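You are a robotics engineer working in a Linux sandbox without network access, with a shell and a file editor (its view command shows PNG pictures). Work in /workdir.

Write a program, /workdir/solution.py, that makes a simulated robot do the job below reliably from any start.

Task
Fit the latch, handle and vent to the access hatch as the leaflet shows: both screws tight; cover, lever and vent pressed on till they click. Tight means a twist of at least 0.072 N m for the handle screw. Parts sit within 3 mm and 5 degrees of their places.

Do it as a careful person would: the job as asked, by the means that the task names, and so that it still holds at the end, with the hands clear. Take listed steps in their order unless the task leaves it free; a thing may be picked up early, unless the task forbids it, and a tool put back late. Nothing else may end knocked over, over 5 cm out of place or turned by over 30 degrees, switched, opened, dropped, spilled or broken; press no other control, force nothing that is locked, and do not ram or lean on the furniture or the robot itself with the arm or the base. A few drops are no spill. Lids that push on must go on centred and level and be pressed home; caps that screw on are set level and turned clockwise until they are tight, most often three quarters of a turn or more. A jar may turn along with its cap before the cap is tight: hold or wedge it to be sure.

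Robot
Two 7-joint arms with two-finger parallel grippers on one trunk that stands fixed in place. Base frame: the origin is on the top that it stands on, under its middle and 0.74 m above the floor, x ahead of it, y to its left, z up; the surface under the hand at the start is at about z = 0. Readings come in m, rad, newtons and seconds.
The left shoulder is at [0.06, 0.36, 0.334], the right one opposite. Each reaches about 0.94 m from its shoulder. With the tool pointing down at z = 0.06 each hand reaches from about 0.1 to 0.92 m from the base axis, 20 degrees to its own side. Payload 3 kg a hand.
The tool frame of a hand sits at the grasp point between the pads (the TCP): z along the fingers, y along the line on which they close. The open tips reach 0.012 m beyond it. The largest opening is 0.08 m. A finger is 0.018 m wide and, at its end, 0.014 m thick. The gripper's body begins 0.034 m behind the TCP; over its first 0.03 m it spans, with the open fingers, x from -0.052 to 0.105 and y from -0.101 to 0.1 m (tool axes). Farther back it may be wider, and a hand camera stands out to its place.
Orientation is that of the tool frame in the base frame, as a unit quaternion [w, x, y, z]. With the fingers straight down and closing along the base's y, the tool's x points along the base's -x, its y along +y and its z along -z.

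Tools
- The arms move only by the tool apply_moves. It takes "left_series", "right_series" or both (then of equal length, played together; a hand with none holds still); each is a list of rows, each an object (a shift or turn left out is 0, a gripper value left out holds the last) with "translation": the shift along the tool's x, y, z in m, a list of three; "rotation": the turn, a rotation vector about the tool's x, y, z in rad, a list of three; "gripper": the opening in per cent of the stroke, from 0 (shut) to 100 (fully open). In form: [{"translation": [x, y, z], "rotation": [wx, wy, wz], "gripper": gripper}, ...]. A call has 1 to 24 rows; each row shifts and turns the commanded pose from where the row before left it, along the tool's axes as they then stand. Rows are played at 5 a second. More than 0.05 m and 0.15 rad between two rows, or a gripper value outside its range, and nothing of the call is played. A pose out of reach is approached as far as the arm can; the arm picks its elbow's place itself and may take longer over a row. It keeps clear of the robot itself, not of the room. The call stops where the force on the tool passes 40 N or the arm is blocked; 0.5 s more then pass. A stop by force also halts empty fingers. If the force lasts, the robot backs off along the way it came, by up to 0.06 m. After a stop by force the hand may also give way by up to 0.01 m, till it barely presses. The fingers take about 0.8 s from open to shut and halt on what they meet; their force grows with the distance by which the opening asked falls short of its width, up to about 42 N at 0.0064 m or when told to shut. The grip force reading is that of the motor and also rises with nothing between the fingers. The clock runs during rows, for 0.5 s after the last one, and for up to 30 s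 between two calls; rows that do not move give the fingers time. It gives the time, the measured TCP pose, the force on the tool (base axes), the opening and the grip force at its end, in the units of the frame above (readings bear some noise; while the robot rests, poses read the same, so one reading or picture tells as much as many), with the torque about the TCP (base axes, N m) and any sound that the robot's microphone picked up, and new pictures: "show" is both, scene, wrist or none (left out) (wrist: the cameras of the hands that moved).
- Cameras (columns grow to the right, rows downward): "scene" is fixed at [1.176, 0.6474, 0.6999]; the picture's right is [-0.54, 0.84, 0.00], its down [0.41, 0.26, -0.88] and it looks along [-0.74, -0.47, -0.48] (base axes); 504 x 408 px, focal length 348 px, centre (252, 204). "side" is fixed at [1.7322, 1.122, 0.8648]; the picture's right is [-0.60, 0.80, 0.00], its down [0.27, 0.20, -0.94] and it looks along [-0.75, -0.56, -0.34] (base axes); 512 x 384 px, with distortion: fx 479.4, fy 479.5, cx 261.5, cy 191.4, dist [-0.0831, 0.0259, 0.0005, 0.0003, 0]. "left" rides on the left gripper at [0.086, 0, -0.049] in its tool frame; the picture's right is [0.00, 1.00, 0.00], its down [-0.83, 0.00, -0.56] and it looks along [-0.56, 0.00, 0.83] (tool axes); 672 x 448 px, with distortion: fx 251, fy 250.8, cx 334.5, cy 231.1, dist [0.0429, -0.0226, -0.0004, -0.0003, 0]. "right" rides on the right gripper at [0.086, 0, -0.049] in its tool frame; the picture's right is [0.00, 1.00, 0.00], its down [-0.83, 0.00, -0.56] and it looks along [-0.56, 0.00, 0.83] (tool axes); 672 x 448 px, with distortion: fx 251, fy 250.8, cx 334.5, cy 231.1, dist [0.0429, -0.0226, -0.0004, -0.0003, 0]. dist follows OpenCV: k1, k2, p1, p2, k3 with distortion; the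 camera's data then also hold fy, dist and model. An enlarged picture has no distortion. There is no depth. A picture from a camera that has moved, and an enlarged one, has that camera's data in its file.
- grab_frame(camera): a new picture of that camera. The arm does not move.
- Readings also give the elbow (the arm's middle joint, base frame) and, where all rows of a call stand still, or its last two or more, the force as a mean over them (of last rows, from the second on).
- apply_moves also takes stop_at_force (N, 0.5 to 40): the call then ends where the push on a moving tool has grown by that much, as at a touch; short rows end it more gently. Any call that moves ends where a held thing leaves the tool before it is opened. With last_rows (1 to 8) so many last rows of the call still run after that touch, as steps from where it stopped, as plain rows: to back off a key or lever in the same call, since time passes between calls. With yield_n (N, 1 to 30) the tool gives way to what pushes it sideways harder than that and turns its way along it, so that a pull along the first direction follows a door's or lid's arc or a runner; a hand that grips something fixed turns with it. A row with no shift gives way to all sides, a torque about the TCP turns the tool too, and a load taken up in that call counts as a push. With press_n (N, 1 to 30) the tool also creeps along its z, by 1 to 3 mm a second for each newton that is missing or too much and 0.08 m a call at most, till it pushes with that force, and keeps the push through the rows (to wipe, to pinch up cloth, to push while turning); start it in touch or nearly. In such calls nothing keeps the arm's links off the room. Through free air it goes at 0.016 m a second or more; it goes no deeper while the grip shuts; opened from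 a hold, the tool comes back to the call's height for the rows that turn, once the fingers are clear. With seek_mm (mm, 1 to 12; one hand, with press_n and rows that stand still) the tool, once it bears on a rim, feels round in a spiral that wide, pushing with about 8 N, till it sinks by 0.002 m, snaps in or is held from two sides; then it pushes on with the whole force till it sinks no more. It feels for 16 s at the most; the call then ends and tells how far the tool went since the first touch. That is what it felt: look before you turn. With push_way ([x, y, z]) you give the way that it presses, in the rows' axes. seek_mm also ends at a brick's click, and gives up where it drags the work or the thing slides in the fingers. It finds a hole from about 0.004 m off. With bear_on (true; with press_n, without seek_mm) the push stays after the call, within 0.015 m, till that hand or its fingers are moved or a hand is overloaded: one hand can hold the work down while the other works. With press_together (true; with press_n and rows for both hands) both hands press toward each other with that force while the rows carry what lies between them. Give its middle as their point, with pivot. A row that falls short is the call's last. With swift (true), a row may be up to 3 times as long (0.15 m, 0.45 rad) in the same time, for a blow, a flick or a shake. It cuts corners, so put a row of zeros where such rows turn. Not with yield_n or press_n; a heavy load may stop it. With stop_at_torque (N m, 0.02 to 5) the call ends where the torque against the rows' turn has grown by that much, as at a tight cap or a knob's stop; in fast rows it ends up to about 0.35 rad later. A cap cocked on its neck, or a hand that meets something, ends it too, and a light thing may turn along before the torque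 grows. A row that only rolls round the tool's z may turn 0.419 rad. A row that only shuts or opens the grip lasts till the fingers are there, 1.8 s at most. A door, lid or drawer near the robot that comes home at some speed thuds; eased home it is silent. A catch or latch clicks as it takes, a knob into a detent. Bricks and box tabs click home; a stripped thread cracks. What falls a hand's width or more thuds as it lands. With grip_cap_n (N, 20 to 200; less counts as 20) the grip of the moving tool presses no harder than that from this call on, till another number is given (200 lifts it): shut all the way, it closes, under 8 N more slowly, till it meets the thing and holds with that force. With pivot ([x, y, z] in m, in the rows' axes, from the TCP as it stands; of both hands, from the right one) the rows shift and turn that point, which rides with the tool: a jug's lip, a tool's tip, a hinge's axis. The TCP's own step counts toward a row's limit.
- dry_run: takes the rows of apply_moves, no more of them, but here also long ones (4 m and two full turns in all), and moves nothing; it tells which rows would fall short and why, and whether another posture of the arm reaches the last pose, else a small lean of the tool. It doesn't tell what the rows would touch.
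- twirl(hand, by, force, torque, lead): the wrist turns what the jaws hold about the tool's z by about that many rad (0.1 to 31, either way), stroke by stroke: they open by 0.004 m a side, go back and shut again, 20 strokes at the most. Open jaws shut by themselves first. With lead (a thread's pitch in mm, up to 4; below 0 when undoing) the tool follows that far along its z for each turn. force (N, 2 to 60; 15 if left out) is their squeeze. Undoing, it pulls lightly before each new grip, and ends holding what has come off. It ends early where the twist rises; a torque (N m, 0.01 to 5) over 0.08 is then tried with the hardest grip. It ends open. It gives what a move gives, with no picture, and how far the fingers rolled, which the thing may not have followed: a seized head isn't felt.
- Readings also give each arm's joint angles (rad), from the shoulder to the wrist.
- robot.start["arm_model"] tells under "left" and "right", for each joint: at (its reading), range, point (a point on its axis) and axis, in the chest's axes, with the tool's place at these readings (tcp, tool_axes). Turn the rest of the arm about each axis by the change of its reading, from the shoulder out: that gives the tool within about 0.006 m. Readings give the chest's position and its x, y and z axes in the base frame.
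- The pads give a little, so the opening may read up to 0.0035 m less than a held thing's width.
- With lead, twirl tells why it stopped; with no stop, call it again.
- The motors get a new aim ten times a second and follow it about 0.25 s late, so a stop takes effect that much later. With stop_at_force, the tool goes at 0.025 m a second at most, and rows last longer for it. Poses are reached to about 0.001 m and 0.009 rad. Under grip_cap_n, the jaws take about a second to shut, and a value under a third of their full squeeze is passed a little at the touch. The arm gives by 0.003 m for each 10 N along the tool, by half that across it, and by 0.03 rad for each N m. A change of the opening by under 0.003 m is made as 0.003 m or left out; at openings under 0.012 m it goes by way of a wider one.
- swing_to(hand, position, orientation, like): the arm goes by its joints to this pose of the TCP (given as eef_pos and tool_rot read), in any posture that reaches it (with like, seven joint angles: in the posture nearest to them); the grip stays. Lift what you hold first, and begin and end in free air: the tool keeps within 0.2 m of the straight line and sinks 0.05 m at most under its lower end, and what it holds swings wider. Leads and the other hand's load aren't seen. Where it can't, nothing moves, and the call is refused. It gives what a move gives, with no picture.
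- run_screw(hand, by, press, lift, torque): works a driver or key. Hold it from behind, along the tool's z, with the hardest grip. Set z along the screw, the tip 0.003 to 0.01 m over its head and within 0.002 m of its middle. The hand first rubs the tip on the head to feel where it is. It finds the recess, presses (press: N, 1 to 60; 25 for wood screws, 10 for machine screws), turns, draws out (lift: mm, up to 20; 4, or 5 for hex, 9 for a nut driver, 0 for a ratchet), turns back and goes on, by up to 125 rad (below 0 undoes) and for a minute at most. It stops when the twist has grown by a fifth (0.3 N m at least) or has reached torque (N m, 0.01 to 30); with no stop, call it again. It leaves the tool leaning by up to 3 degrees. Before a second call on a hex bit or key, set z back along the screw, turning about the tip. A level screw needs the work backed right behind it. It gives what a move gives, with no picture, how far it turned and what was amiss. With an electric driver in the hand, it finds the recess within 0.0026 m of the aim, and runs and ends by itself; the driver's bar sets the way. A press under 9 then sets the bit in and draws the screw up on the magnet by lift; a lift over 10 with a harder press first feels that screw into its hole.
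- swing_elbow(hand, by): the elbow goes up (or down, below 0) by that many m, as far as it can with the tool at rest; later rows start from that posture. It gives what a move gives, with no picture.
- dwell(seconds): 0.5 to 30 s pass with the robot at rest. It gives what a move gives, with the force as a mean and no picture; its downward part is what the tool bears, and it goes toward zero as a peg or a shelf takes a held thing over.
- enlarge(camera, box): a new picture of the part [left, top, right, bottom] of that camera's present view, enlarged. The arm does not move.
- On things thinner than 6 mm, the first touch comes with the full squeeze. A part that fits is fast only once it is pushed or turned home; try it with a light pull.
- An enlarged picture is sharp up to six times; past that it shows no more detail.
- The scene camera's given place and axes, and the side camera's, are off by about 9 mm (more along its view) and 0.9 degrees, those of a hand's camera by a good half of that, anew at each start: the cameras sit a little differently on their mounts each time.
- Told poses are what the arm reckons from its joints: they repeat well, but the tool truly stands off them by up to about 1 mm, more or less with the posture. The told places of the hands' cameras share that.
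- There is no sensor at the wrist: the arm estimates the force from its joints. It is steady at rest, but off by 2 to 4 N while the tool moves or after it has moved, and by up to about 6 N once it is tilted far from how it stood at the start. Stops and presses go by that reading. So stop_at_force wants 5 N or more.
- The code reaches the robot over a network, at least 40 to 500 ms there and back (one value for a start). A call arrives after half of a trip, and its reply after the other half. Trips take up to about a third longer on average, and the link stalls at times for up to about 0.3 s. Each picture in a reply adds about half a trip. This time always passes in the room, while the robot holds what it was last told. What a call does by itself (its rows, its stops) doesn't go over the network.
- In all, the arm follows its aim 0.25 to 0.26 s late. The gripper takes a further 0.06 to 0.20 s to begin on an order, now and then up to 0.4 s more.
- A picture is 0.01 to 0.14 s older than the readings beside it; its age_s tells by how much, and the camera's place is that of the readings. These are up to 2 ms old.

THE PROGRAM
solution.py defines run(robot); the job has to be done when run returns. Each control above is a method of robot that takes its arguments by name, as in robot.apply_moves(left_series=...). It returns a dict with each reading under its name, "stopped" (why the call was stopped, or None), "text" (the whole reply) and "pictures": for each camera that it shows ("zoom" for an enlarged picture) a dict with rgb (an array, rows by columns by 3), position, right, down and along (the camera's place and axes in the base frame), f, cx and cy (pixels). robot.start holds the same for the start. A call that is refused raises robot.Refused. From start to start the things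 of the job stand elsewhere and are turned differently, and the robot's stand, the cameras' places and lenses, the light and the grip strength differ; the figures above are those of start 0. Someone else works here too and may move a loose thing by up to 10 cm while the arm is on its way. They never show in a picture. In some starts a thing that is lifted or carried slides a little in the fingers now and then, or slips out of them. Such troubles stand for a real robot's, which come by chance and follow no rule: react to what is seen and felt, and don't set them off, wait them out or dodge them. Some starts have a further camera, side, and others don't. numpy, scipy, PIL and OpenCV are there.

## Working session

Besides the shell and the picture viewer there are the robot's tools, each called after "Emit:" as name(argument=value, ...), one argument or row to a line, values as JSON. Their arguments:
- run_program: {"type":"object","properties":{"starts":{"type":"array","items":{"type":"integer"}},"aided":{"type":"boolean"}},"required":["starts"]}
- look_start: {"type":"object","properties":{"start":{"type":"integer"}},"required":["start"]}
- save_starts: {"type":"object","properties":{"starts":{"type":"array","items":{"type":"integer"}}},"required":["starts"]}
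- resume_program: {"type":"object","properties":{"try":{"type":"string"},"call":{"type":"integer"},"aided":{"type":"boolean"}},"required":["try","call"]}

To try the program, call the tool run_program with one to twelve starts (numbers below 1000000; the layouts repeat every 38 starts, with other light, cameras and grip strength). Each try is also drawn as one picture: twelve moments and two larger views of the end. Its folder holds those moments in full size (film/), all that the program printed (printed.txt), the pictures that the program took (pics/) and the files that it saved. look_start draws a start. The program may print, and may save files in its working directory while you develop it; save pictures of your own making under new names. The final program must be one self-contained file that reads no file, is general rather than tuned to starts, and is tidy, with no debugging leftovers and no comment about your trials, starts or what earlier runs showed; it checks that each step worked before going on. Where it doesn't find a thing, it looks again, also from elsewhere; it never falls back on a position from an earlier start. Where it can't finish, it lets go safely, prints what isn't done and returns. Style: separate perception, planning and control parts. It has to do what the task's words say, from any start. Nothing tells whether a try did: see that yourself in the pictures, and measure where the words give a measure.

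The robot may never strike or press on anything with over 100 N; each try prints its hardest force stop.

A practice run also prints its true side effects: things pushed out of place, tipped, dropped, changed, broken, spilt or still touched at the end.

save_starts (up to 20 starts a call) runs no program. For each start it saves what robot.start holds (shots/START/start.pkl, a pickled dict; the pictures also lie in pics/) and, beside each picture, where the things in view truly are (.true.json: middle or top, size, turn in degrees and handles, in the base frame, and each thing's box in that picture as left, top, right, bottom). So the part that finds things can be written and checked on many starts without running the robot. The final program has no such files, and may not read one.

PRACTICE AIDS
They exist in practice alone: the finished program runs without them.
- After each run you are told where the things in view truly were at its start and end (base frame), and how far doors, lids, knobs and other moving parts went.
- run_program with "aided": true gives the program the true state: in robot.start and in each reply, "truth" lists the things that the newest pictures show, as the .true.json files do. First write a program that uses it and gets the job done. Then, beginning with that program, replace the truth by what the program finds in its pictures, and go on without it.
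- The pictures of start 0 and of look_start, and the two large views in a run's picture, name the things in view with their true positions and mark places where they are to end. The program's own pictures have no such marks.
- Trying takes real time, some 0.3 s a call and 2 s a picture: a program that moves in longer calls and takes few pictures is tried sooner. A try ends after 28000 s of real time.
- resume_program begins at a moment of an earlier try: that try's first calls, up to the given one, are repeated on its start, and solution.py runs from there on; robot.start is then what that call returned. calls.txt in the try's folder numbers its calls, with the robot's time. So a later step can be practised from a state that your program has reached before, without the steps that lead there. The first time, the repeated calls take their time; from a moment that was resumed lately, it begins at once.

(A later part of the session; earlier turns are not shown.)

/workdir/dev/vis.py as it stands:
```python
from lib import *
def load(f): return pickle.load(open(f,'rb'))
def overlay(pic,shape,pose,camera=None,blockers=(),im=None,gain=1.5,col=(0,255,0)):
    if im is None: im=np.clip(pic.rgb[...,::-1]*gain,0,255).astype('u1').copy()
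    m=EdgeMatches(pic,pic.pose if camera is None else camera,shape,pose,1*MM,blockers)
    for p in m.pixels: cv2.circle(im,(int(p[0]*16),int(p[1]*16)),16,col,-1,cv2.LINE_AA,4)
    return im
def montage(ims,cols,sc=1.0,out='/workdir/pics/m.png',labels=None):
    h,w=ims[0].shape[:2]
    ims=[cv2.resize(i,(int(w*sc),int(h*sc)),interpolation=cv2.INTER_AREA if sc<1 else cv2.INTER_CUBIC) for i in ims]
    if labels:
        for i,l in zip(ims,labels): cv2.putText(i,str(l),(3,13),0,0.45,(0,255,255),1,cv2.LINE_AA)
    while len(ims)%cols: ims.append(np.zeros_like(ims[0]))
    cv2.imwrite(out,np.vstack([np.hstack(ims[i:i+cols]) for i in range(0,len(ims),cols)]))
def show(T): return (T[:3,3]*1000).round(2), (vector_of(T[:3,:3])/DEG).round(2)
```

```bash
cd /workdir; cat src/i_handling.py; cat dev/rig.py; cat stub.py; cat dev/t25.py
```

```text
# ======================================================================================
# Control: taking, putting down and making room
# ======================================================================================

class Handling:
    """Moves things about with one hand."""

    FIRM, GENTLE = 200, 25

    def __init__(self, hand, sight):
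        self.hand, self.sight, self.world = hand, sight, hand.world
        self.held = None

    def take(self, thing, reach):
        hand, kind, planned = self.hand, thing.kind, thing.pose
        if not hand.open_wide(reach.out[-1]):
            hand.set_opening(reach.opening)
        hand.go(*reach.out[::-1], reach.tool, *reach.over, without=[thing])
        if not self.sight.glance(thing, GLANCE_SPREAD):
            raise Trouble(f"the {thing.name} is not where it was")
        correction = thing.pose @ inverse(planned)
        way_in = [correction @ pose for pose in (*reach.out[::-1], reach.tool)]
        hand.set_opening(reach.opening)
        if hand.feel_along(*way_in[1:]) > 2 * MM:
            hand.glide(*way_in[-2::-1])
            raise Trouble(f"the fingers met something on their way to the {thing.name}")
        hand.grip(self.GENTLE if kind in (COVER, VENT) else self.FIRM)
        if hand.opening < 0.6 * grasps_of(kind).widths[reach.grasp] - 3 * MM and not reach.is_nudged or hand.opening < 1 * MM:
            hand.set_opening(reach.opening)
            hand.glide(*way_in[-2::-1])
            raise Trouble(f"the fingers missed the {thing.name}")
        unturned = inverse(hand.pose) @ thing.pose
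        unturned[1, 3] -= apply(unturned, place_of(inverse(reach.held)))[1]
        thing.taken_from, thing.pose = thing.pose, None
        self.held, hand.load = thing, (kind, reach.held)
        tool = way_in[-1]
        if kind is LEVER and is_on_spindle(self.world, thing.taken_from):
            # Askew, the lever would take the spindle along.
            tool = flat(*place_of(thing.taken_from), yaw_of(thing.taken_from)) @ inverse(reach.held)
            hand.glide(tool, step=4 * MM)
        hand.glide(*(moved(tool, place_of(pose) - place_of(reach.tool)) for pose in reach.over), step=8 * MM)
        self.sight.measure_load(thing, [blend(reach.held, unturned, share) for share in (0.5, 1)] if reach.is_nudged else ())

    def let_go(self, opening, way_out):
        """Opens the fingers and leaves by a way that is given as seen from the tool."""
        hand, thing, tool = self.hand, self.held, self.hand.aim
        thing.pose = hand.pose @ hand.load[1]
        self.held = hand.load = None
        hand.set_opening(opening)
        hand.glide(*(tool @ pose for pose in way_out), step=8 * MM)

    def put_down(self, places, anyhow=False):
        """Leaves the held part at the best of the places, or wherever it first touches there. Tells if it did."""
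        hand, part = self.hand, self.held
        for _ in range(3):
            reaches = plan_putting(hand, part, places)
            if not reaches:
                break
            reach, held = reaches[0], hand.load[1]
            hand.go(*reach.over[::-1], reach.tool, *reach.out, without=[part])
            if not anyhow:
                self.sight.measure_load(part)
                if has_shifted(part.kind, held, hand.load[1], 2.5 * MM):
                    continue
            hand.glide(reach.over[0])
            if hand.feel_along(reach.tool) < 4 * MM or anyhow:
                self.let_go(reach.opening, [inverse(reach.tool) @ pose for pose in reach.out])
                return True
            hand.glide(*reach.over)
            places = [place for place in places if np.linalg.norm(place[1][:2, 3] - (reach.tool @ held)[:2, 3]) > 0.03]
        return False

    def empty_hand(self):
        """Gets rid of the held part, even if it is not known just how it sits in the fingers."""
        hand, part = self.hand, self.held
        places = [(0, pose) for pose in stopovers(self.world, part)]
        places += [(1 + rank, pose) for rank, pose in parking_places(self.world, part, [])]
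        with contextlib.suppress(Trouble):
            if self.put_down(places, True) or self.put_down([(cost, as_held(hand, pose)) for cost, pose in places], True):
                return
        if not self.note_drop():
            hand.feel_along(frame((*hand.aim[:2, 3], 0), hand.aim[:3, :3]))
            self.let_go(min(hand.opening + 6 * MM, hand.FULL_OPENING), [inverse(hand.aim) @ moved(hand.aim, EZ * 0.06)])

    def note_drop(self):
        """Tells whether the held thing has left the fingers, and if so, notes where to look for it."""
        hand, thing = self.hand, self.held
        if thing is None or hand.load is not None:
            return False
        self.held, thing.last_place = None, place_of(hand.pose)
        likely = [thing.taken_from] + ([self.world.hatch.pose @ thing.seat.home] if thing.seat else [])
        thing.pose = next((pose for pose in likely if np.linalg.norm((place_of(pose) - thing.last_place)[:2]) < 0.03), None)
        return True

    def park(self, part, keep_out):
        """Moves a loose part out of the way, if it can be reached, and tells whether it could."""
        self.sight.locate(part)
        places = list(parking_places(self.world, part, keep_out))
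        reach = plan_fetch(self.hand, part, lambda: places)
        if reach:
            self.take(part, reach)
            if not self.put_down(places):
                self.empty_hand()
        return bool(reach)

    def drag_hatch(self, goal):
        """Slides the hatch over the bench by one of its walls, in as many strokes as that takes."""
        hand, world, lift = self.hand, self.world, EZ * 45 * MM
        for stroke in range(5):
            distance, angle = difference(world.hatch.pose, goal)
            if distance + 0.12 * angle < (8 + 3 * stroke) * MM:
                return
            planned = world.hatch.pose
            drag = plan_drag(hand, hatch_path(planned, goal))
            if not drag and stroke:
                return
            if not drag:
                raise Trouble("the hatch could not be slid to where it is needed")
            tools, width, posture = drag
            hand.set_opening(width + 8 * MM)
            hand.go(moved(tools[0], lift), posture=posture)
            around = level_points(planned @ VENT_AXIS, (-0.04, 0.07), (-0.08, 0.04), HATCH_TOP)
            self.sight.refit_hatch([hand.zoom(around)], place_of(tools[0]))
            grasp = inverse(planned) @ tools[0]
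            if hand.feel_along(world.hatch.pose @ grasp) < 2 * MM:
                hand.grip(self.FIRM)
                hand.glide(*tools[1:], step=5 * MM)
                world.move_hatch(flat(*(hand.pose @ inverse(grasp))[:2, 3], 0, yaw_of(hand.pose @ inverse(grasp))))
                hand.set_opening(width + 8 * MM)
            hand.glide(moved(hand.pose, lift), step=8 * MM)
            self.sight.locate_hatch()

    def move_hatch(self, wishes=()):
        for path, in_the_way, keep_out in itertools.islice(plan_hatch_move(self.hand, wishes), 4):
            if all(self.park(part, keep_out) for part in in_the_way):
                return self.drag_hatch(path[-1])
        raise Trouble("there is no room to move the hatch")

    def make_way(self, part, at_seat):
        """Moves what keeps the hand from a part, or from its seat."""
        hand, world = self.hand, self.world
        others = [other for other in world.loose() if other is not part]
        if at_seat:
            accesses, movable = [seat_accesses(hand, part, others)[0][1]], others
        elif part in world.riders():
            accesses, movable = sources(hand, part, others), others
        else:
            accesses, movable = sources(hand, part, [world.hatch, *world.riders(), *others]), [world.hatch, *others]
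        rooms = [swept_by(reach, part.kind) for reach in some_reaches(accesses)]
        options = [(room, blockers_of(room, movable)) for room in rooms]
        for room, blockers in sorted(options, key=lambda option: len(option[1]) + 2 * (world.hatch in option[1]))[:4]:
            if blockers == [world.hatch]:
                return self.move_hatch([room for room, blockers in options if blockers == [world.hatch]])
            if blockers and all(self.park(other, room) for other in blockers if other is not world.hatch):
                return
        raise Trouble(f"the hand can't get at the {part.name}" + "'s seat" * at_seat)

    def fetch(self, part):
        """Gets the part into the hand in a way that lets it go to its seat, and gives the reach there."""
        hand, world = self.hand, self.world
        for _ in range(9):
            if self.held is None:
                if not leaves_seats_free(world, world.hatch.pose[None]).all():
                    self.move_hatch()
                self.sight.locate(part)
            seat = Choice(seat_accesses(hand, part))
            stops = functools.cache(functools.partial(rank_stopovers, hand, part, seat))
            if self.held is None:
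                is_open = bool(best_transfer(seat))
                reach = is_open and plan_fetch(hand, part, stops, seat)
                if not reach:
                    self.make_way(part, at_seat=not is_open)
                    continue
                self.take(part, reach)
            delivery = plan_delivery(hand, part)
            if delivery:
                return delivery
            if not self.put_down(stops()):
                self.empty_hand()
        raise Trouble(f"the {part.name} could not be got into the right grip")
# dev harness around the real job: logging, overlays, checkpoints
import lib
from h import *
STATE=dict(k=0,robot=None)
def f1(v): return '['+' '.join('%.1f'%x for x in v)+']'
def dshow(T): a,b=show(T); return f1(a)+f1(b)
import builtins
def both(*a,**k):
    with open('log.txt','a') as o: builtins.print(*a,file=o)
    if a[0].startswith(('Trouble','GAVE','END','Not done','Done')): builtins.print(*(str(x)[:110].replace('Trouble while trying to ','T ') for x in a))
import h
lib.print=h.print=print=both
def log(*a): print('  #%d t%.0f'%(STATE['robot'].n,STATE['robot'].last['t']),*a)
_bf=lib.best_fit
def bf(pictures,shape,poses,sp,reach,blockers,restarts=0,pivot=None,worth="merit"):
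    f=_bf(pictures,shape,poses,sp,reach,blockers,restarts,pivot,worth); fr=sys._getframe(1); who=fr.f_code.co_name
    if who=='match': who=fr.f_back.f_code.co_name
    if who=='best_of': who='measure_load'
    if who=='fits_at_seat': who='inspect'
    if who!='search_part':
        name=[k.name for k in vars(lib).values() if isinstance(k,Kind) and k.shape is shape]; name=name[0] if name else 'hole' if shape is SCREW_HOLE else 'plate'; STATE['k']+=1
        mid=apply(poses[0],shape.corners().mean(0)); P=frame(mid,pivot[:3,:3] if who=='measure_load' else None)
        log(f"{STATE['k']} {who} {name} s{f.score:.2f} sh{f.share:.2f} d",dshow(inverse(P)@f.pose@inverse(poses[0])@P))
        os.makedirs('my',exist_ok=True); ps=f.pictures[-2:]
        cv2.imwrite(f"my/{STATE['k']:03d}_{who}_{name}.jpg",np.hstack([overlay(p,shape,f.pose,f.camera(f.pictures.index(p)),blockers,gain=1.3) for p in ps]))
    return f
lib.best_fit=bf
def wrap_method(cls,name,before=None,after=None):
    f=getattr(cls,name)
    def g(self,*a,**k):
        if before: before(self,*a,**k)
        r=f(self,*a,**k)
        if after: after(self,r,*a,**k)
        return r
    setattr(cls,name,g)
lean=lambda T:np.arccos(min(1,-T[2,2]))/DEG
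wrap_method(Handling,'take',lambda s,t,r:log('TAKE',t.name,'lean %.0f'%lean(r.tool),'open %.0f'%(r.opening/MM),'nudged'*r.is_nudged,'tcp',f1(place_of(inverse(r.held))/MM)),lambda s,_,t,r:log('gap %.1f'%(s.hand.opening/MM)))
wrap_method(Handling,'let_go',lambda s,*a:log('LETGO',s.held.name,'lean %.0f'%lean(s.hand.pose),'F',f1(s.hand.force),'at',dshow(inverse(s.world.hatch.pose)@s.hand.pose@s.hand.load[1])))
wrap_method(Handling,'drag_hatch',lambda s,g:log('DRAG',dshow(inverse(s.world.bench)@s.world.hatch.pose),'->',dshow(inverse(s.world.bench)@g)))
wrap_method(Handling,'make_way',lambda s,p,at_seat:log('MAKEWAY',p.name,at_seat))
wrap_method(Handling,'park',lambda s,p,k:log('PARK',p.name))
wrap_method(Sight,'survey',None,lambda s,_:log('SURVEY',s.hand.side,'mount',dshow(s.hand.mount),'missing',[p.name for p in s.world.parts if p.pose is None]))
def rd(s,r,reply):
    if STATE['robot'] is None: return
    e=' | '.join(l for l in extra(reply).split(' | ') if l and not l.startswith(('stopped','the call','Enlarged','stops so far'))) if 'text' in reply else ''
    if reply.get('stopped') or e and reply is not s.robot.start: log('REPLY',(reply.get('stopped') or '').replace('stopped in ','').replace('the force on the tool changed by as much','touch')[:60],e[:330],'z %.1f'%(s.pose[2,3]/MM),'F',f1(s.force))
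wrap_method(Hand,'read',None,rd)
import traceback
def traced(f):
    def g(*a,**k):
        try: return f(*a,**k)
        except Trouble: raise
        except Exception as e:
            if 'Refused' not in type(e).__name__: print('Trouble BUG',traceback.format_exc()[-100:]); print('TRACE',traceback.format_exc())
            raise
    return g
for nm in ('get_ready','fit','tighten_screws','recover','withdraw'): setattr(Job,nm,traced(getattr(Job,nm)))
_si=lib.Slid.__init__
def si(s,*a): log('SLID',*a); _si(s,*a)
lib.Slid.__init__=si
def go(robot,ck=None,upto=None,patch=None):
    robot=Proxy(robot); t0=time.time()
    if ck: job,first,STATE['k']=restore(ck,robot)
    else: job,first=Job(robot),0
    STATE['robot']=robot
    if patch: patch(job)
    for i,(name,step) in list(enumerate(job.steps()))[first:upto]:
        print('STEP',i,name,'real %.0f'%(time.time()-t0))
        if not job.insist(name,step): print('GAVE UP',name); break
        checkpoint(str(i+1),robot,(job,i+1,STATE['k']))
    job.insist('get clear',job.withdraw)
    print('END real %.0f'%(time.time()-t0),'calls',robot.n,'t',robot.last['t'])
    return job
import sys
sys.path.insert(0,'/workdir/dev')
exec(open('/workdir/dev/exp.py').read())
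from data import *
# kinematic rehearsal of the whole job
def bx(w,p): return (apply(inverse(w.bench),p)*1000).round()[:2].astype(int).tolist()
lean=lambda r:'%.0f'%(np.arccos(min(1,-r.tool[2,2]))/DEG)
class Sim:
    def __init__(s,n): s.w,s.L,s.T=full_world(n); s.log=[]; s.w.is_surveyed=True
    def fix(s):
        for p in s.w.parts[4:6]: p.pose=resting_like(s.w,SCREW,p.pose)[0]
    def take(s,part,r):
        s.L.load=(part.kind,r.held); s.L.opening=part.kind and grasps_of(part.kind).widths[r.grasp]-.001; part.pose=None
    def leave(s,part,r): part.pose=r.tool@r.held; s.L.load=None; s.L.opening=.08
    def park(s,part,keep_out,depth):
        places=list(parking_places(s.w,part,keep_out)); r=plan_fetch(s.L,part,lambda:places)
        if not r: s.log.append(f'[no park {part.name} {len(places)}]'); return False
        s.take(part,r); r=plan_putting(s.L,part,places)[0]; s.leave(part,r); s.log.append(f'park {part.name} {bx(s.w,part.middle)}'); return True
    def move_hatch(s,wishes):
        for path,way,keep in itertools.islice(plan_hatch_move(s.L,wishes),6):
            if all(s.park(p,keep,1) for p in way):
                d=inverse(s.w.bench)@path[-1]; d0=inverse(s.w.bench)@path[0]; s.log.append(f'HATCH {((d-d0)[:2,3]*1000).round()} {wrap(yaw_of(d)-yaw_of(d0))/DEG:.0f}'); s.w.move_hatch(path[-1]); return True
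        s.log.append('[no hatch move]'); return False
    def make_way(s,part,seat):
        w=s.w; s.log.append('way:'+part.name); loose=[p for p in w.loose() if p is not part]
        if not best_transfer(seat): accesses,things=[seat_accesses(s.L,part,loose)[0][1]],loose
        else: accesses,things=sources(s.L,part,[w.hatch,*w.riders(),*loose]),[w.hatch,*loose]
        sw=[swept_by(r,part.kind) for r in some_reaches(accesses)]; bl=[blockers_of(x,things) for x in sw]
        for x,b in sorted(zip(sw,bl),key=lambda o:len(o[1])+2*(w.hatch in o[1]))[:3]:
            if w.hatch in b and len(b)==1: return s.move_hatch([x for x,b in zip(sw,bl) if b==[w.hatch]])
            if b and all(s.park(p,x,1) for p in b if p is not w.hatch): return True
        s.log.append(f'[no way {len(sw)}]'); return False
    def run(s):
        w,L=s.w,s.L
        for part in w.parts:
            for attempt in range(7):
                if not leaves_seats_free(w,w.hatch.pose[None]).all() and not s.move_hatch([]): return False
                seat=Choice(seat_accesses(L,part)); places=functools.cache(lambda:rank_stopovers(L,part,seat)); r=best_transfer(seat) and plan_fetch(L,part,places,seat)
                if not r:
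                    if not s.make_way(part,seat): s.log.append('FAIL '+part.name); return False
                    continue
                s.take(part,r); r2=plan_delivery(L,part); r2=r2 and (0,r2)
                if r2 and (difference(r2[1].tool@r2[1].held,seated_like(w,part,r2[1].tool@r2[1].held))[1]>.7 or part.kind is LEVER and not holds_neck(inverse(r2[1].held))):
                    s.leave(part,r2[1]); s.log.append(f'<{lean(r)}/{lean(r2[1])}>'); continue
                if r2:
                    s.leave(part,r2[1]); part.pose=w.hatch.pose@part.seat.home; part.fitted=True
                    if part.kind in(SCREW,LEVER) or int(lean(r))>20: s.log.append(f'{part.name[:3]}:{lean(r)}/{lean(r2[1])}')
                    if part.kind is SCREW: part.pose=release_pose(w,part)
                    if part.name=='second screw':
                        for p in w.parts[4:6]: p.pose=w.hatch.pose@p.seat.home
                        d=w.driver; tr=best_transfer(Access(L,DRIVER,d.pose,20*MM,[d],-0.08*EZ,wanted=grasps_of(DRIVER).poses[:,2,2]<-0.999))
                        if not tr: s.log.append('FAIL driver')
                    if part.kind in Job.PRESSED:
                        hh,op=Job.PRESSED[part.kind]; top=part.pose@shift(z=hh+.012); sp=L.space(op,[part]); T=[frame(place_of(top),downward(yaw_of(top)+y)) for y in np.arange(12)*30*DEG]
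                        o=cheapest(sp,L.joints,[(0,[moved(t,EZ*.05),t]) for t,g in zip(T,sp.hand_gaps([moved(t,EZ*.003) for t in T])) if g>.5*MM],3)
                        if len(o)<3: s.log.append(f'PRESS {part.name} {len(o)}')
                    break
                r2=plan_putting(L,part,places())
                if not r2: s.log.append('FAIL stop '+part.name); return False
                s.leave(part,r2[0]); s.log.append(f'({part.name[:3]}:{lean(r)}/{lean(r2[0])})')
            else: s.log.append('FAIL loop '+part.name); return False
def save(n,S): pickle.dump([(t.pose,t.fitted) for t in S.w.things],open(f'/tmp/state{n}.pkl','wb'))
def state(n):
    S=Sim(n)
    for t,(p,f) in zip(S.w.things,pickle.load(open(f'/tmp/state{n}.pkl','rb'))): t.pose,t.fitted=p,f
    return S.w,S.L,S.T
if __name__=='__main__':
  for n in [int(a) for a in sys.argv[1:]]:
    t0=time.time(); S=Sim(n); S.fix(); r=S.run(); print(n,*S.log,'%.0fs'%(time.time()-t0),flush=True)
    if r is False: save(n,S)
```

```bash
cd /workdir; ls runs | tail -30; for r in runs/033_* runs/032_* runs/031_*; do echo == $r; grep -E "LETGO lever|TAKE lever|snap|SLID|Trouble" $r/log.txt | cut -c1-170; done
```

```text
024_start12
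025_start12
026_start1
026_start12
026_start29
026_start9
027_start105
027_start77
027_start85
027_start88
028_start85
029_start84
029_start90
029_start93
030_start105
030_start77
030_start84
030_start88
030_start90
030_start93
031_start84
031_start93
032_start78
032_start81
032_start83
032_start84
033_start76
033_start80
033_start82
033_start86
== runs/033_start76
Trouble while trying to fit the second screw: the screw slipped out of the fingers.
Trouble while trying to fit the second screw: the screw slipped out of the fingers.
Trouble while trying to fit the rose cover: the cover slipped out of the fingers.
  #481 t893 REPLY row 9 (left hand): touch as was asked; the commanded pose no heard: snap z 81.2 F [1.1 -2.3 0.3]
  #492 t908 TAKE lever lean 16 open 21  tcp [23.0 -11.0 36.8]
  #504 t940 LETGO lever lean 0 F [2.0 -1.4 -0.9] at [74.8 12.0 65.8][-52.5 -90.3 90.6]
  #511 t948 TAKE lever lean 47 open 28  tcp [0.0 -6.7 10.4]
  #531 t976 LETGO lever lean 44 F [5.0 -1.9 0.2] at [-61.8 38.0 73.8][-0.0 -0.1 -89.9]
Trouble while trying to fit the lever: the lever is not at its seat.
  #557 t1022 TAKE lever lean 8 open 28  tcp [0.0 0.0 21.0]
  #575 t1047 REPLY row 11 (left hand): touch as was asked; the commanded pose n heard: snap z 90.2 F [-0.9 -0.8 1.7]
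  #576 t1048 LETGO lever lean 1 F [-0.8 -1.1 1.0] at [-62.2 37.8 69.0][-0.2 -0.2 -89.8]
  #611 t1100 REPLY row 16 (left hand): touch as was asked; the commanded pose n heard: snap z 75.1 F [1.4 -0.5 1.3]
== runs/033_start80
Trouble while trying to fit the rose plate: the fingers missed the rose plate.
Trouble while trying to fit the second screw: the second screw is not at its seat.
  #420 t733 REPLY row 12 (left hand): touch as was asked; the commanded pose n heard: snap z 81.7 F [-1.7 -0.4 3.2]
  #432 t751 TAKE lever lean 10 open 21  tcp [23.9 -6.9 36.8]
  #450 t794 LETGO lever lean 11 F [-1.0 -1.3 -0.2] at [6.3 55.0 65.6][-52.6 90.6 -90.6]
  #457 t804 TAKE lever lean 31 open 28  tcp [0.0 -5.6 13.3]
  #473 t828 LETGO lever lean 63 F [1.0 -1.3 -2.5] at [-61.6 37.6 75.3][0.0 0.0 90.2]
  #538 t948 TAKE lever lean 19 open 28  tcp [0.0 -5.2 8.6]
  #549 t983 LETGO lever lean 14 F [-0.5 -0.5 -0.9] at [6.4 54.7 66.2][-52.2 90.6 -90.6]
  #556 t994 TAKE lever lean 46 open 28  tcp [0.0 -6.7 10.4]
  #567 t1012 SLID the lever has slid in the fingers
  #576 t1025 LETGO lever lean 43 F [-0.6 -0.2 -2.1] at [-61.5 38.1 74.6][-0.2 0.1 179.9]
  #584 t1037 TAKE lever lean 4 open 28  tcp [-0.4 0.0 21.0]
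  #604 t1069 LETGO lever lean 9 F [-3.4 3.2 4.0] at [-61.7 38.7 69.4][0.2 0.1 -90.1]
Trouble while trying to fit the lever: the lever is not at its seat.
  #631 t1117 TAKE lever lean 0 open 28  tcp [-0.4 0.0 21.0]
  #649 t1146 REPLY row 12 (left hand): touch as was asked; the commanded pose n heard: snap z 89.8 F [-1.7 0.6 1.1]
  #650 t1147 LETGO lever lean 7 F [-5.5 2.6 1.3] at [-62.4 38.1 69.5][-0.2 -0.3 -89.8]
  #682 t1197 REPLY row 11 (left hand): touch as was asked; the commanded pose n heard: snap z 75.9 F [-0.3 -0.5 -1.2]
== runs/033_start82
Trouble while trying to fit the second screw: the fingers missed the second screw.
Trouble while trying to fit the second screw: the second screw is 1.1 mm beside its seat, 7.7 mm out of it and 15 degrees askew.
Trouble while trying to tighten the screws: the second screw is not where it was.
Trouble while trying to tighten the screws: the arm can't reach the place.
Trouble while trying to tighten the screws: the arm can't reach the place.
Trouble while trying to tighten the screws: the arm can't reach the place.
Trouble while trying to tighten the screws: the arm can't reach the place.
Trouble while trying to tighten the screws: the arm can't reach the place.
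Trouble while trying to tighten the screws: the arm can't reach the place.
== runs/033_start86
Trouble while trying to fit the second screw: the screw slipped out of the fingers.
  #368 t737 REPLY row 8 (left hand): touch as was asked; the commanded pose no heard: snap z 82.1 F [-0.2 1.4 1.7]
  #379 t756 TAKE lever lean 15 open 28  tcp [0.0 -5.3 9.3]
Trouble while trying to fit the lever: the lever slipped out of the fingers.
  #409 t839 TAKE lever lean 45 open 28  tcp [0.0 5.4 4.6]
  #424 t882 LETGO lever lean 45 F [-2.7 1.6 6.8] at [62.7 -0.4 67.6][30.7 113.0 107.6]
  #431 t894 TAKE lever lean 29 open 28  tcp [0.0 5.6 13.2]
  #450 t928 LETGO lever lean 61 F [-2.3 -1.2 6.0] at [-61.9 38.2 70.1][-0.0 0.3 -90.1]
Trouble while trying to fit the lever: the lever is not at its seat.
  #500 t1022 TAKE lever lean 1 open 28  tcp [-0.4 0.0 21.0]
  #514 t1042 SLID the lever has slid in the fingers
  #518 t1046 SLID the lever has slid in the fingers
  #524 t1052 SLID the lever has slid in the fingers
  #531 t1059 SLID the lever has slid in the fingers
  #538 t1065 SLID the lever has slid in the fingers
Trouble while trying to fit the lever: the lever can't be held the right way.
  #546 t1079 SLID the lever has slid in the fingers
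  #549 t1082 SLID the lever has slid in the fingers
  #552 t1086 SLID the lever has slid in the fingers
  #561 t1099 REPLY row 11 (left hand): touch as was asked; the commanded pose n heard: snap z 89.8 F [-0.8 1.7 -2.6]
  #562 t1100 LETGO lever lean 9 F [-1.1 0.9 -3.1] at [-61.7 37.6 69.6][-0.1 -0.1 -90.0]
  #600 t1155 SLID the vent has slid in the fingers
  #628 t1186 SLID the vent has slid in the fingers
  #651 t1222 REPLY row 13 (left hand): touch as was asked; the commanded pose n heard: snap z 76.3 F [-3.6 -0.6 6.2]
== runs/032_start78
Trouble while trying to fit the latch: the latch slipped out of the fingers.
Trouble while trying to fit the spindle: the spindle has slid in the fingers.
Trouble while trying to fit the spindle: the spindle has slid in the fingers.
Trouble while trying to fit the spindle: the spindle slipped out of the fingers.
Trouble while trying to fit the spindle: the hand can't get at the spindle.
Trouble while trying to fit the spindle: the hand can't get at the spindle.
Trouble while trying to fit the spindle: the hand can't get at the spindle.
Trouble while trying to fit the spindle: the hand can't get at the spindle.
== runs/032_start81
  #391 t836 REPLY row 11 (left hand): touch as was asked; the commanded pose n heard: snap z 81.2 F [-0.2 -0.3 1.0]
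  #402 t852 TAKE lever lean 12 open 21  tcp [56.9 -6.9 36.8]
  #416 t888 LETGO lever lean 8 F [0.0 -0.5 -1.2] at [75.0 11.9 65.3][-51.4 -90.9 90.5]
  #423 t898 TAKE lever lean 39 open 28  tcp [0.0 -6.7 9.5]
  #439 t923 LETGO lever lean 51 F [-2.5 0.9 -0.3] at [-62.5 38.1 74.8][-0.0 -0.0 179.9]
  #446 t936 TAKE lever lean 2 open 28  tcp [-0.4 0.0 21.0]
  #463 t965 REPLY row 13 (left hand): touch as was asked; the commanded pose n heard: snap z 90.2 F [-2.6 2.2 -0.9]
  #464 t966 LETGO lever lean 7 F [-2.4 2.4 -0.9] at [-62.4 37.9 69.7][-0.7 -0.6 -90.2]
  #529 t1094 REPLY row 15 (left hand): touch as was asked; the commanded pose n heard: snap z 75.4 F [0.6 0.5 2.1]
== runs/032_start83
Trouble while trying to fit the cassette: the fingers met something on their way to the cassette.
Trouble while trying to fit the first screw: the first screw is 1.3 mm beside its seat, 12.1 mm out of it and 13 degrees askew.
Trouble while trying to fit the second screw: there is no place to put the second screw down.
Trouble while trying to fit the second screw: there is no place to put the second screw down.
Trouble while trying to fit the second screw: the second screw was not found.
Trouble while trying to tighten the screws: the hatch was not found.
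Trouble while trying to tighten the screws: the second screw did not get tight.
Trouble while trying to fit the rose cover: the rose cover was not found.
Trouble while trying to fit the rose cover: the rose cover was not found.
Trouble while trying to fit the rose cover: the rose cover was not found.
Trouble while trying to fit the rose cover: the rose cover was not found.
Trouble while trying to fit the rose cover: the rose cover was not found.
Trouble while trying to fit the rose cover: the rose cover was not found.
Trouble while trying to fit the rose cover: the rose cover was not found.
== runs/032_start84
  #345 t568 REPLY row 9 (right hand): touch as was asked; the commanded pose n heard: snap z 81.2 F [-0.4 2.8 1.7]
  #356 t582 TAKE lever lean 39 open 28  tcp [0.0 -6.7 9.5]
  #372 t608 LETGO lever lean 52 F [0.4 2.4 1.9] at [-62.4 37.3 75.6][-0.1 0.2 179.9]
  #380 t620 TAKE lever lean 5 open 28  tcp [-0.4 0.0 21.0]
  #397 t646 REPLY row 12 (right hand): touch as was asked; the commanded pose  heard: snap z 88.6 F [-2.6 1.0 -1.0]
  #398 t647 LETGO lever lean 8 F [-1.3 1.5 -1.9] at [-61.8 38.2 69.3][0.5 0.2 -90.0]
  #440 t707 REPLY row 10 (right hand): touch as was asked; the commanded pose  heard: snap z 75.0 F [-0.1 3.1 0.9]
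== runs/031_start84
Trouble while trying to fit the rose plate: the plate slipped out of the fingers.
Trouble while trying to fit the second screw: the screw slipped out of the fingers.
Trouble while trying to tighten the screws: the rose plate is not where it was.
Trouble while trying to tighten the screws: a screw is not tight.
Trouble while trying to tighten the screws: the arm did not get to where it was sent.
Trouble while trying to tighten the screws: the driver can't be got to its holder.
Trouble while trying to tighten the screws: the driver can't be got to its holder.
Trouble while trying to tighten the screws: the driver can't be got to its holder.
Trouble while trying to tighten the screws: the driver can't be got to its holder.
Trouble while trying to get clear: the driver can't be got to its holder.
Trouble while trying to get clear: the driver can't be got to its holder.
Trouble while trying to get clear: the driver can't be got to its holder.
Trouble while trying to get clear: the driver can't be got to its holder.
Trouble while trying to get clear: the driver can't be got to its holder.
Trouble while trying to get clear: the driver can't be got to its holder.
Trouble while trying to get clear: the driver can't be got to its holder.
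== runs/031_start93
Trouble while trying to fit the first screw: the first screw has slid in the fingers.
Trouble while trying to fit the first screw: the first screw is 3.3 mm beside its seat, 3.9 mm out of it and 16 degrees askew.
  #408 t699 REPLY row 9 (left hand): touch as was asked; the commanded pose no heard: snap z 81.5 F [-0.9 1.5 0.6]
  #419 t713 TAKE lever lean 44 open 28  tcp [0.0 -6.7 10.4]
  #436 t745 LETGO lever lean 45 F [-2.8 0.6 -0.5] at [-62.4 37.9 75.6][-0.0 -0.2 -179.9]
  #445 t760 TAKE lever lean 3 open 28  tcp [-0.4 0.0 21.0]
  #462 t785 REPLY row 12 (left hand): touch as was asked; the commanded pose n heard: snap z 89.7 F [-1.4 1.3 -2.1]
  #463 t786 LETGO lever lean 9 F [-0.1 0.5 -3.8] at [-61.5 38.4 69.0][0.4 -0.1 -90.0]
  #498 t837 REPLY row 14 (left hand): touch as was asked; the commanded pose n heard: snap z 75.7 F [-0.3 -0.4 2.2]
```

```bash
cd /workdir; awk '/STEP 10/,0' runs/033_start86/log.txt | cut -c1-190 | head -90
```

```text
STEP 10 fit the vent real 1654
  #573 t1119 173 confirm vent s0.90 sh1.00 d [0.3 -0.2 0.2][-0.2 0.1 0.4]
  #573 t1119 TAKE vent lean 8 open 66  tcp [1.1 0.6 25.6]
  #575 t1124 174 glance vent s0.88 sh1.00 d [-0.2 0.1 0.5][-0.0 0.0 -0.7]
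  #580 t1134 175 measure_load vent s0.80 sh0.95 d [-0.1 0.2 -0.0][0.2 0.1 -0.2]
  #580 t1134 gap 56.5
  #582 t1137 176 measure_load vent s0.81 sh0.95 d [-0.1 0.1 0.0][-0.0 -0.1 -0.0]
  #583 t1137 177 refit_hatch hatch s0.90 sh0.15 d [0.1 0.0 0.0][-0.0 0.0 -0.0]
  #585 t1140 178 measure_load vent s0.81 sh0.95 d [0.0 -0.0 -0.0][-0.0 -0.0 0.0]
  #586 t1140 179 refit_hatch hatch s0.85 sh0.13 d [-0.3 -0.1 0.0][-0.0 -0.0 0.0]
  #588 t1144 REPLY row 4 (left hand): touch as was asked; the commanded pose no  z 78.8 F [-1.2 -1.0 1.6]
  #590 t1146 REPLY row 4 (left hand): touch as was asked; the commanded pose no  z 78.3 F [-0.9 0.3 1.7]
  #592 t1147 180 measure_load vent s0.79 sh0.95 d [-0.2 -0.0 0.3][0.5 5.3 -0.4]
  #593 t1147 181 refit_hatch hatch s0.89 sh0.13 d [-0.0 0.1 0.0][-0.0 -0.0 -0.0]
  #595 t1152 REPLY row 5 (left hand): touch as was asked; the commanded pose no  z 79.2 F [-1.7 -0.2 2.7]
  #597 t1154 REPLY row 4 (left hand): touch as was asked; the commanded pose no  z 78.4 F [-1.7 -0.3 1.5]
  #599 t1155 182 measure_load vent s0.80 sh0.96 d [0.1 -0.1 -0.1][0.5 4.1 -0.5]
  #600 t1155 183 refit_hatch hatch s0.86 sh0.14 d [-0.0 0.1 0.0][-0.0 -0.0 -0.1]
  #600 t1155 SLID the vent has slid in the fingers
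  #603 t1160 184 measure_load vent s0.80 sh0.96 d [0.2 -0.0 -0.2][0.1 0.3 -0.2]
  #604 t1160 185 refit_hatch hatch s0.87 sh0.17 d [0.1 0.0 0.0][-0.0 0.0 0.0]
  #606 t1162 186 measure_load vent s0.80 sh0.96 d [0.1 0.1 -0.1][-0.1 0.1 0.1]
  #607 t1162 187 refit_hatch hatch s0.78 sh0.14 d [-0.2 -0.0 0.0][-0.0 -0.0 -0.0]
  #609 t1166 REPLY row 4 (left hand): touch as was asked; the commanded pose no  z 79.0 F [-1.0 0.0 1.7]
  #611 t1169 REPLY row 3 (left hand): touch as was asked; the commanded pose no  z 78.4 F [-2.0 -1.3 0.1]
  #613 t1170 188 measure_load vent s0.81 sh0.96 d [-0.1 0.0 0.0][0.0 0.8 -0.0]
  #614 t1170 189 refit_hatch hatch s0.76 sh0.14 d [0.1 -0.1 0.0][-0.0 -0.0 -0.0]
  #616 t1174 REPLY row 5 (left hand): touch as was asked; the commanded pose no  z 78.4 F [-0.8 -0.4 0.8]
  #618 t1176 REPLY row 3 (left hand): touch as was asked; the commanded pose no  z 78.6 F [-1.4 0.1 2.9]
  #620 t1178 190 measure_load vent s0.80 sh0.96 d [0.0 -0.0 -0.1][0.1 1.4 -0.1]
  #621 t1178 191 refit_hatch hatch s0.81 sh0.23 d [0.2 0.0 0.0][-0.0 0.0 0.0]
  #623 t1182 REPLY row 4 (left hand): touch as was asked; the commanded pose no  z 78.9 F [-0.8 -0.6 1.8]
  #625 t1184 REPLY row 4 (left hand): touch as was asked; the commanded pose no  z 78.1 F [-0.7 0.3 0.8]
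  #627 t1186 192 measure_load vent s0.81 sh0.96 d [0.3 -0.1 -0.4][0.3 4.8 -0.3]
  #628 t1186 193 refit_hatch hatch s0.79 sh0.24 d [-0.0 -0.2 0.0][-0.0 0.0 -0.0]
  #628 t1186 SLID the vent has slid in the fingers
  #631 t1190 194 measure_load vent s0.86 sh0.94 d [0.7 -0.0 -0.3][0.0 0.9 0.2]
  #632 t1190 195 refit_hatch hatch s0.81 sh0.20 d [-0.1 0.0 0.0][-0.0 0.0 -0.0]
  #634 t1192 196 measure_load vent s0.87 sh0.93 d [0.2 0.1 0.2][-0.0 1.0 -0.0]
  #635 t1192 197 refit_hatch hatch s0.71 sh0.20 d [0.2 0.2 0.0][-0.0 -0.0 0.0]
  #637 t1197 REPLY row 5 (left hand): touch as was asked; the commanded pose no  z 78.9 F [-1.9 -1.0 3.0]
  #639 t1199 REPLY row 4 (left hand): touch as was asked; the commanded pose no  z 78.4 F [-1.3 1.4 2.1]
  #641 t1200 198 measure_load vent s0.83 sh0.88 d [0.2 -0.1 -0.4][0.1 1.4 -0.1]
  #642 t1200 199 refit_hatch hatch s0.72 sh0.18 d [-0.2 -0.0 0.0][-0.0 0.0 0.0]
  #644 t1205 LETGO vent lean 27 F [-1.8 0.4 1.6] at [61.8 -22.1 47.7][0.0 -0.2 -15.1]
  #650 t1218 REPLY row 9 (left hand): touch as was asked; the commanded pose no  z 77.2 F [-1.8 0.0 4.7]
  #651 t1222 REPLY row 13 (left hand): touch as was asked; the commanded pose n heard: snap z 76.3 F [-3.6 -0.6 6.2]
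  #658 t1230 200 refit_hatch hatch s0.95 sh0.08 d [0.3 -0.5 0.0][-0.0 -0.0 -0.0]
  #658 t1230 201 inspect vent s0.88 sh1.00 d [-0.4 0.6 -0.3][-0.1 0.0 0.1]
 ck 11 call 658
END real 1836 calls 658 t 1230.3
```

```bash
cd /workdir/dev; ls -t | head -20; grep -l fits_at_seat *.py; cat h.py | head -120; cat ed.py
```

```text
t50.py
o2
__pycache__
t25.py
rig.py
e2.py
t49.py
cpu.log
o1
t48.py
h.py
x.py
vis.py
t9.py
t8.py
t7.py
t6.py
t5.py
t47.py
t46.py
e2.py
rig.py
# dev harness: counting proxy, checkpoints, truth conversion
from vis import *
class Proxy:
    def __init__(s,robot,n0=0,verbose=False):
        s._r=robot; s.start=robot.start; s.Refused=robot.Refused; s.n=n0; s.truth={}; s.verbose=verbose; s.last=robot.start; s.note(robot.start)
    def note(s,r):
        for t in r.get('truth') or []:
            k=t['name']
            if k=='handle screw': continue
            s.truth[k]=t
        sc=[t for t in r.get('truth') or [] if t['name']=='handle screw']
        if sc: s.truth['screws']=sc
    def __getattr__(s,name):
        if name.startswith('_'): raise AttributeError(name)
        f=getattr(s._r,name)
        def call(**k):
            try: r=f(**k)
            except s.Refused as e:
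                h=k.get('hand','left'); print('REFUSED',name,{a:np.round(b,3).tolist() if not isinstance(b,str) and a[-6:]!='series' else '' for a,b in k.items()},'from',s.last.get(h+'_joint angles'),s.last.get(h+'_eef_pos'),e); raise
            s.n+=1; s.note(r)
            with open('log.pkl','ab') as o: pickle.dump((s.n,name,k,{a:b for a,b in r.items() if a!='pictures'}),o)
            if 't' in r: s.last=r
            if s.verbose and name not in('enlarge',): print('   #',s.n,name,r.get('t'),r.get('stopped') or '',extra(r))
            return r
        return call
import re
def extra(r):
    L=[l for l in r['text'].split('\n') if not re.match(r'(t:|left_|right_|left joints|right joints|chest|head|truth|stopped)',l.strip()) and l.strip()]
    return ' | '.join(L)[:400]
NAMES=dict(hatch='access hatch',latch='tubular latch',spindle='square spindle',cassette='spring cassette',plate='inner rose plate',cover='rose cover',lever='lever handle',vent='round vent',driver='electric cross screwdriver')
def tpose(n,t):
    c=t['centre']; y=t['yaw']*DEG
    if n=='hatch': return flat(c[0],c[1],0,y+np.pi)@shift(y=.0045)
    if n=='latch': return flat(c[0],c[1],0,y+np.pi)@shift(y=-.026)
    if n=='spindle': return flat(*c,y)
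    if n=='lever': return flat(c[0],c[1],c[2]-.022,y+np.pi/2)@shift(x=-.051)
    if n=='driver': return flat(c[0],c[1],.006,y+np.pi)
    return flat(c[0],c[1],0,y)
def tline(t): return f"{t['name']}: {[round(x*1000) for x in t['centre']]} yaw {t['yaw']} tilt {t['tilt']} z {t['foot_top_z']}" if 'centre' in t and 'yaw' in t else str(t)[:200]
def keep(tag,pic):
    os.makedirs('my',exist_ok=True); pickle.dump(pic,open(f'my/{tag}.pkl','wb'))
    cv2.imwrite(f'my/{tag}.png',np.clip(pic.rgb[...,::-1]*1.4,0,255).astype('u1'))
def checkpoint(tag,robot,state):
    os.makedirs('my',exist_ok=True)
    class P(pickle.Pickler):
        def persistent_id(s,o):
            if o is robot: return 'robot'
            if isinstance(o,Kind): return 'K'+o.name
            if isinstance(o,Seat): return 'S%d'%[x is o for x in SEATS].index(True)
    P(open(f'my/ck_{tag}.pkl','wb')).dump((robot.n,robot.truth,state)); print(' ck',tag,'call',robot.n)
def restore(path,robot):
    import lib
    class U(pickle.Unpickler):
        def persistent_load(s,p): return robot if p=='robot' else SEATS[int(p[1:])] if p[0]=='S' else getattr(lib,p[1:].upper())
    n,tr,state=U(open(path,'rb')).load(); robot.n=n; robot.truth.update(tr); return state
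import json,glob
def zooms(d,m=None):
    out=[]
    for f in sorted(glob.glob(d+'/pics/*_zoom.json')):
        p=Picture(dict(json.load(open(f)),rgb=cv2.imread(f[:-4]+'png')[...,::-1]),m); p.name=os.path.basename(f)[:3]; out.append(p)
    return out
def job_at(d,k):
    class R: start=load('/workdir/shots/%d/start.pkl'%(int(d.split('start')[1])%38)); Refused=Exception
    return restore(d+f'/my/ck_{k}.pkl',Proxy(R))[0]
def zooms_by_call(d,job):
    calls=[int(l.split()[0]) for l in open(d+'/calls.txt') if 'enlarge' in l and l.split()[0].isdigit()]
    F=sorted(glob.glob(d+'/pics/*_zoom.json'),key=lambda f:int(os.path.basename(f).split('_')[0]))
    off=np.median(getattr(job.hand,'camera_shifts',[np.zeros(3)]),0)
    class D(dict):
        def __missing__(s,c):
            f=F[calls.index(c)]; j=json.load(open(f)); j['position']=j['position']-off
            s[c]=Picture(dict(j,rgb=cv2.imread(f[:-4]+'png')[...,::-1]),job.hand.mount); return s[c]
    return D()
def sub(f,old,new,count=1):
    p='/workdir/src/'+f+'.py' if '/' not in f else f; s=open(p).read(); assert s.count(old)>=1,(f,old); assert count!=1 or s.count(old)==1,('many',f,old); open(p,'w').write(s.replace(old,new))
def between(f,a,b,new):
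    p='/workdir/src/'+f+'.py' if '/' not in f else f; s=open(p).read(); i=s.index(a); j=len(s) if b is None else s.index(b,i+1); open(p,'w').write(s[:i]+new+s[j:])
```

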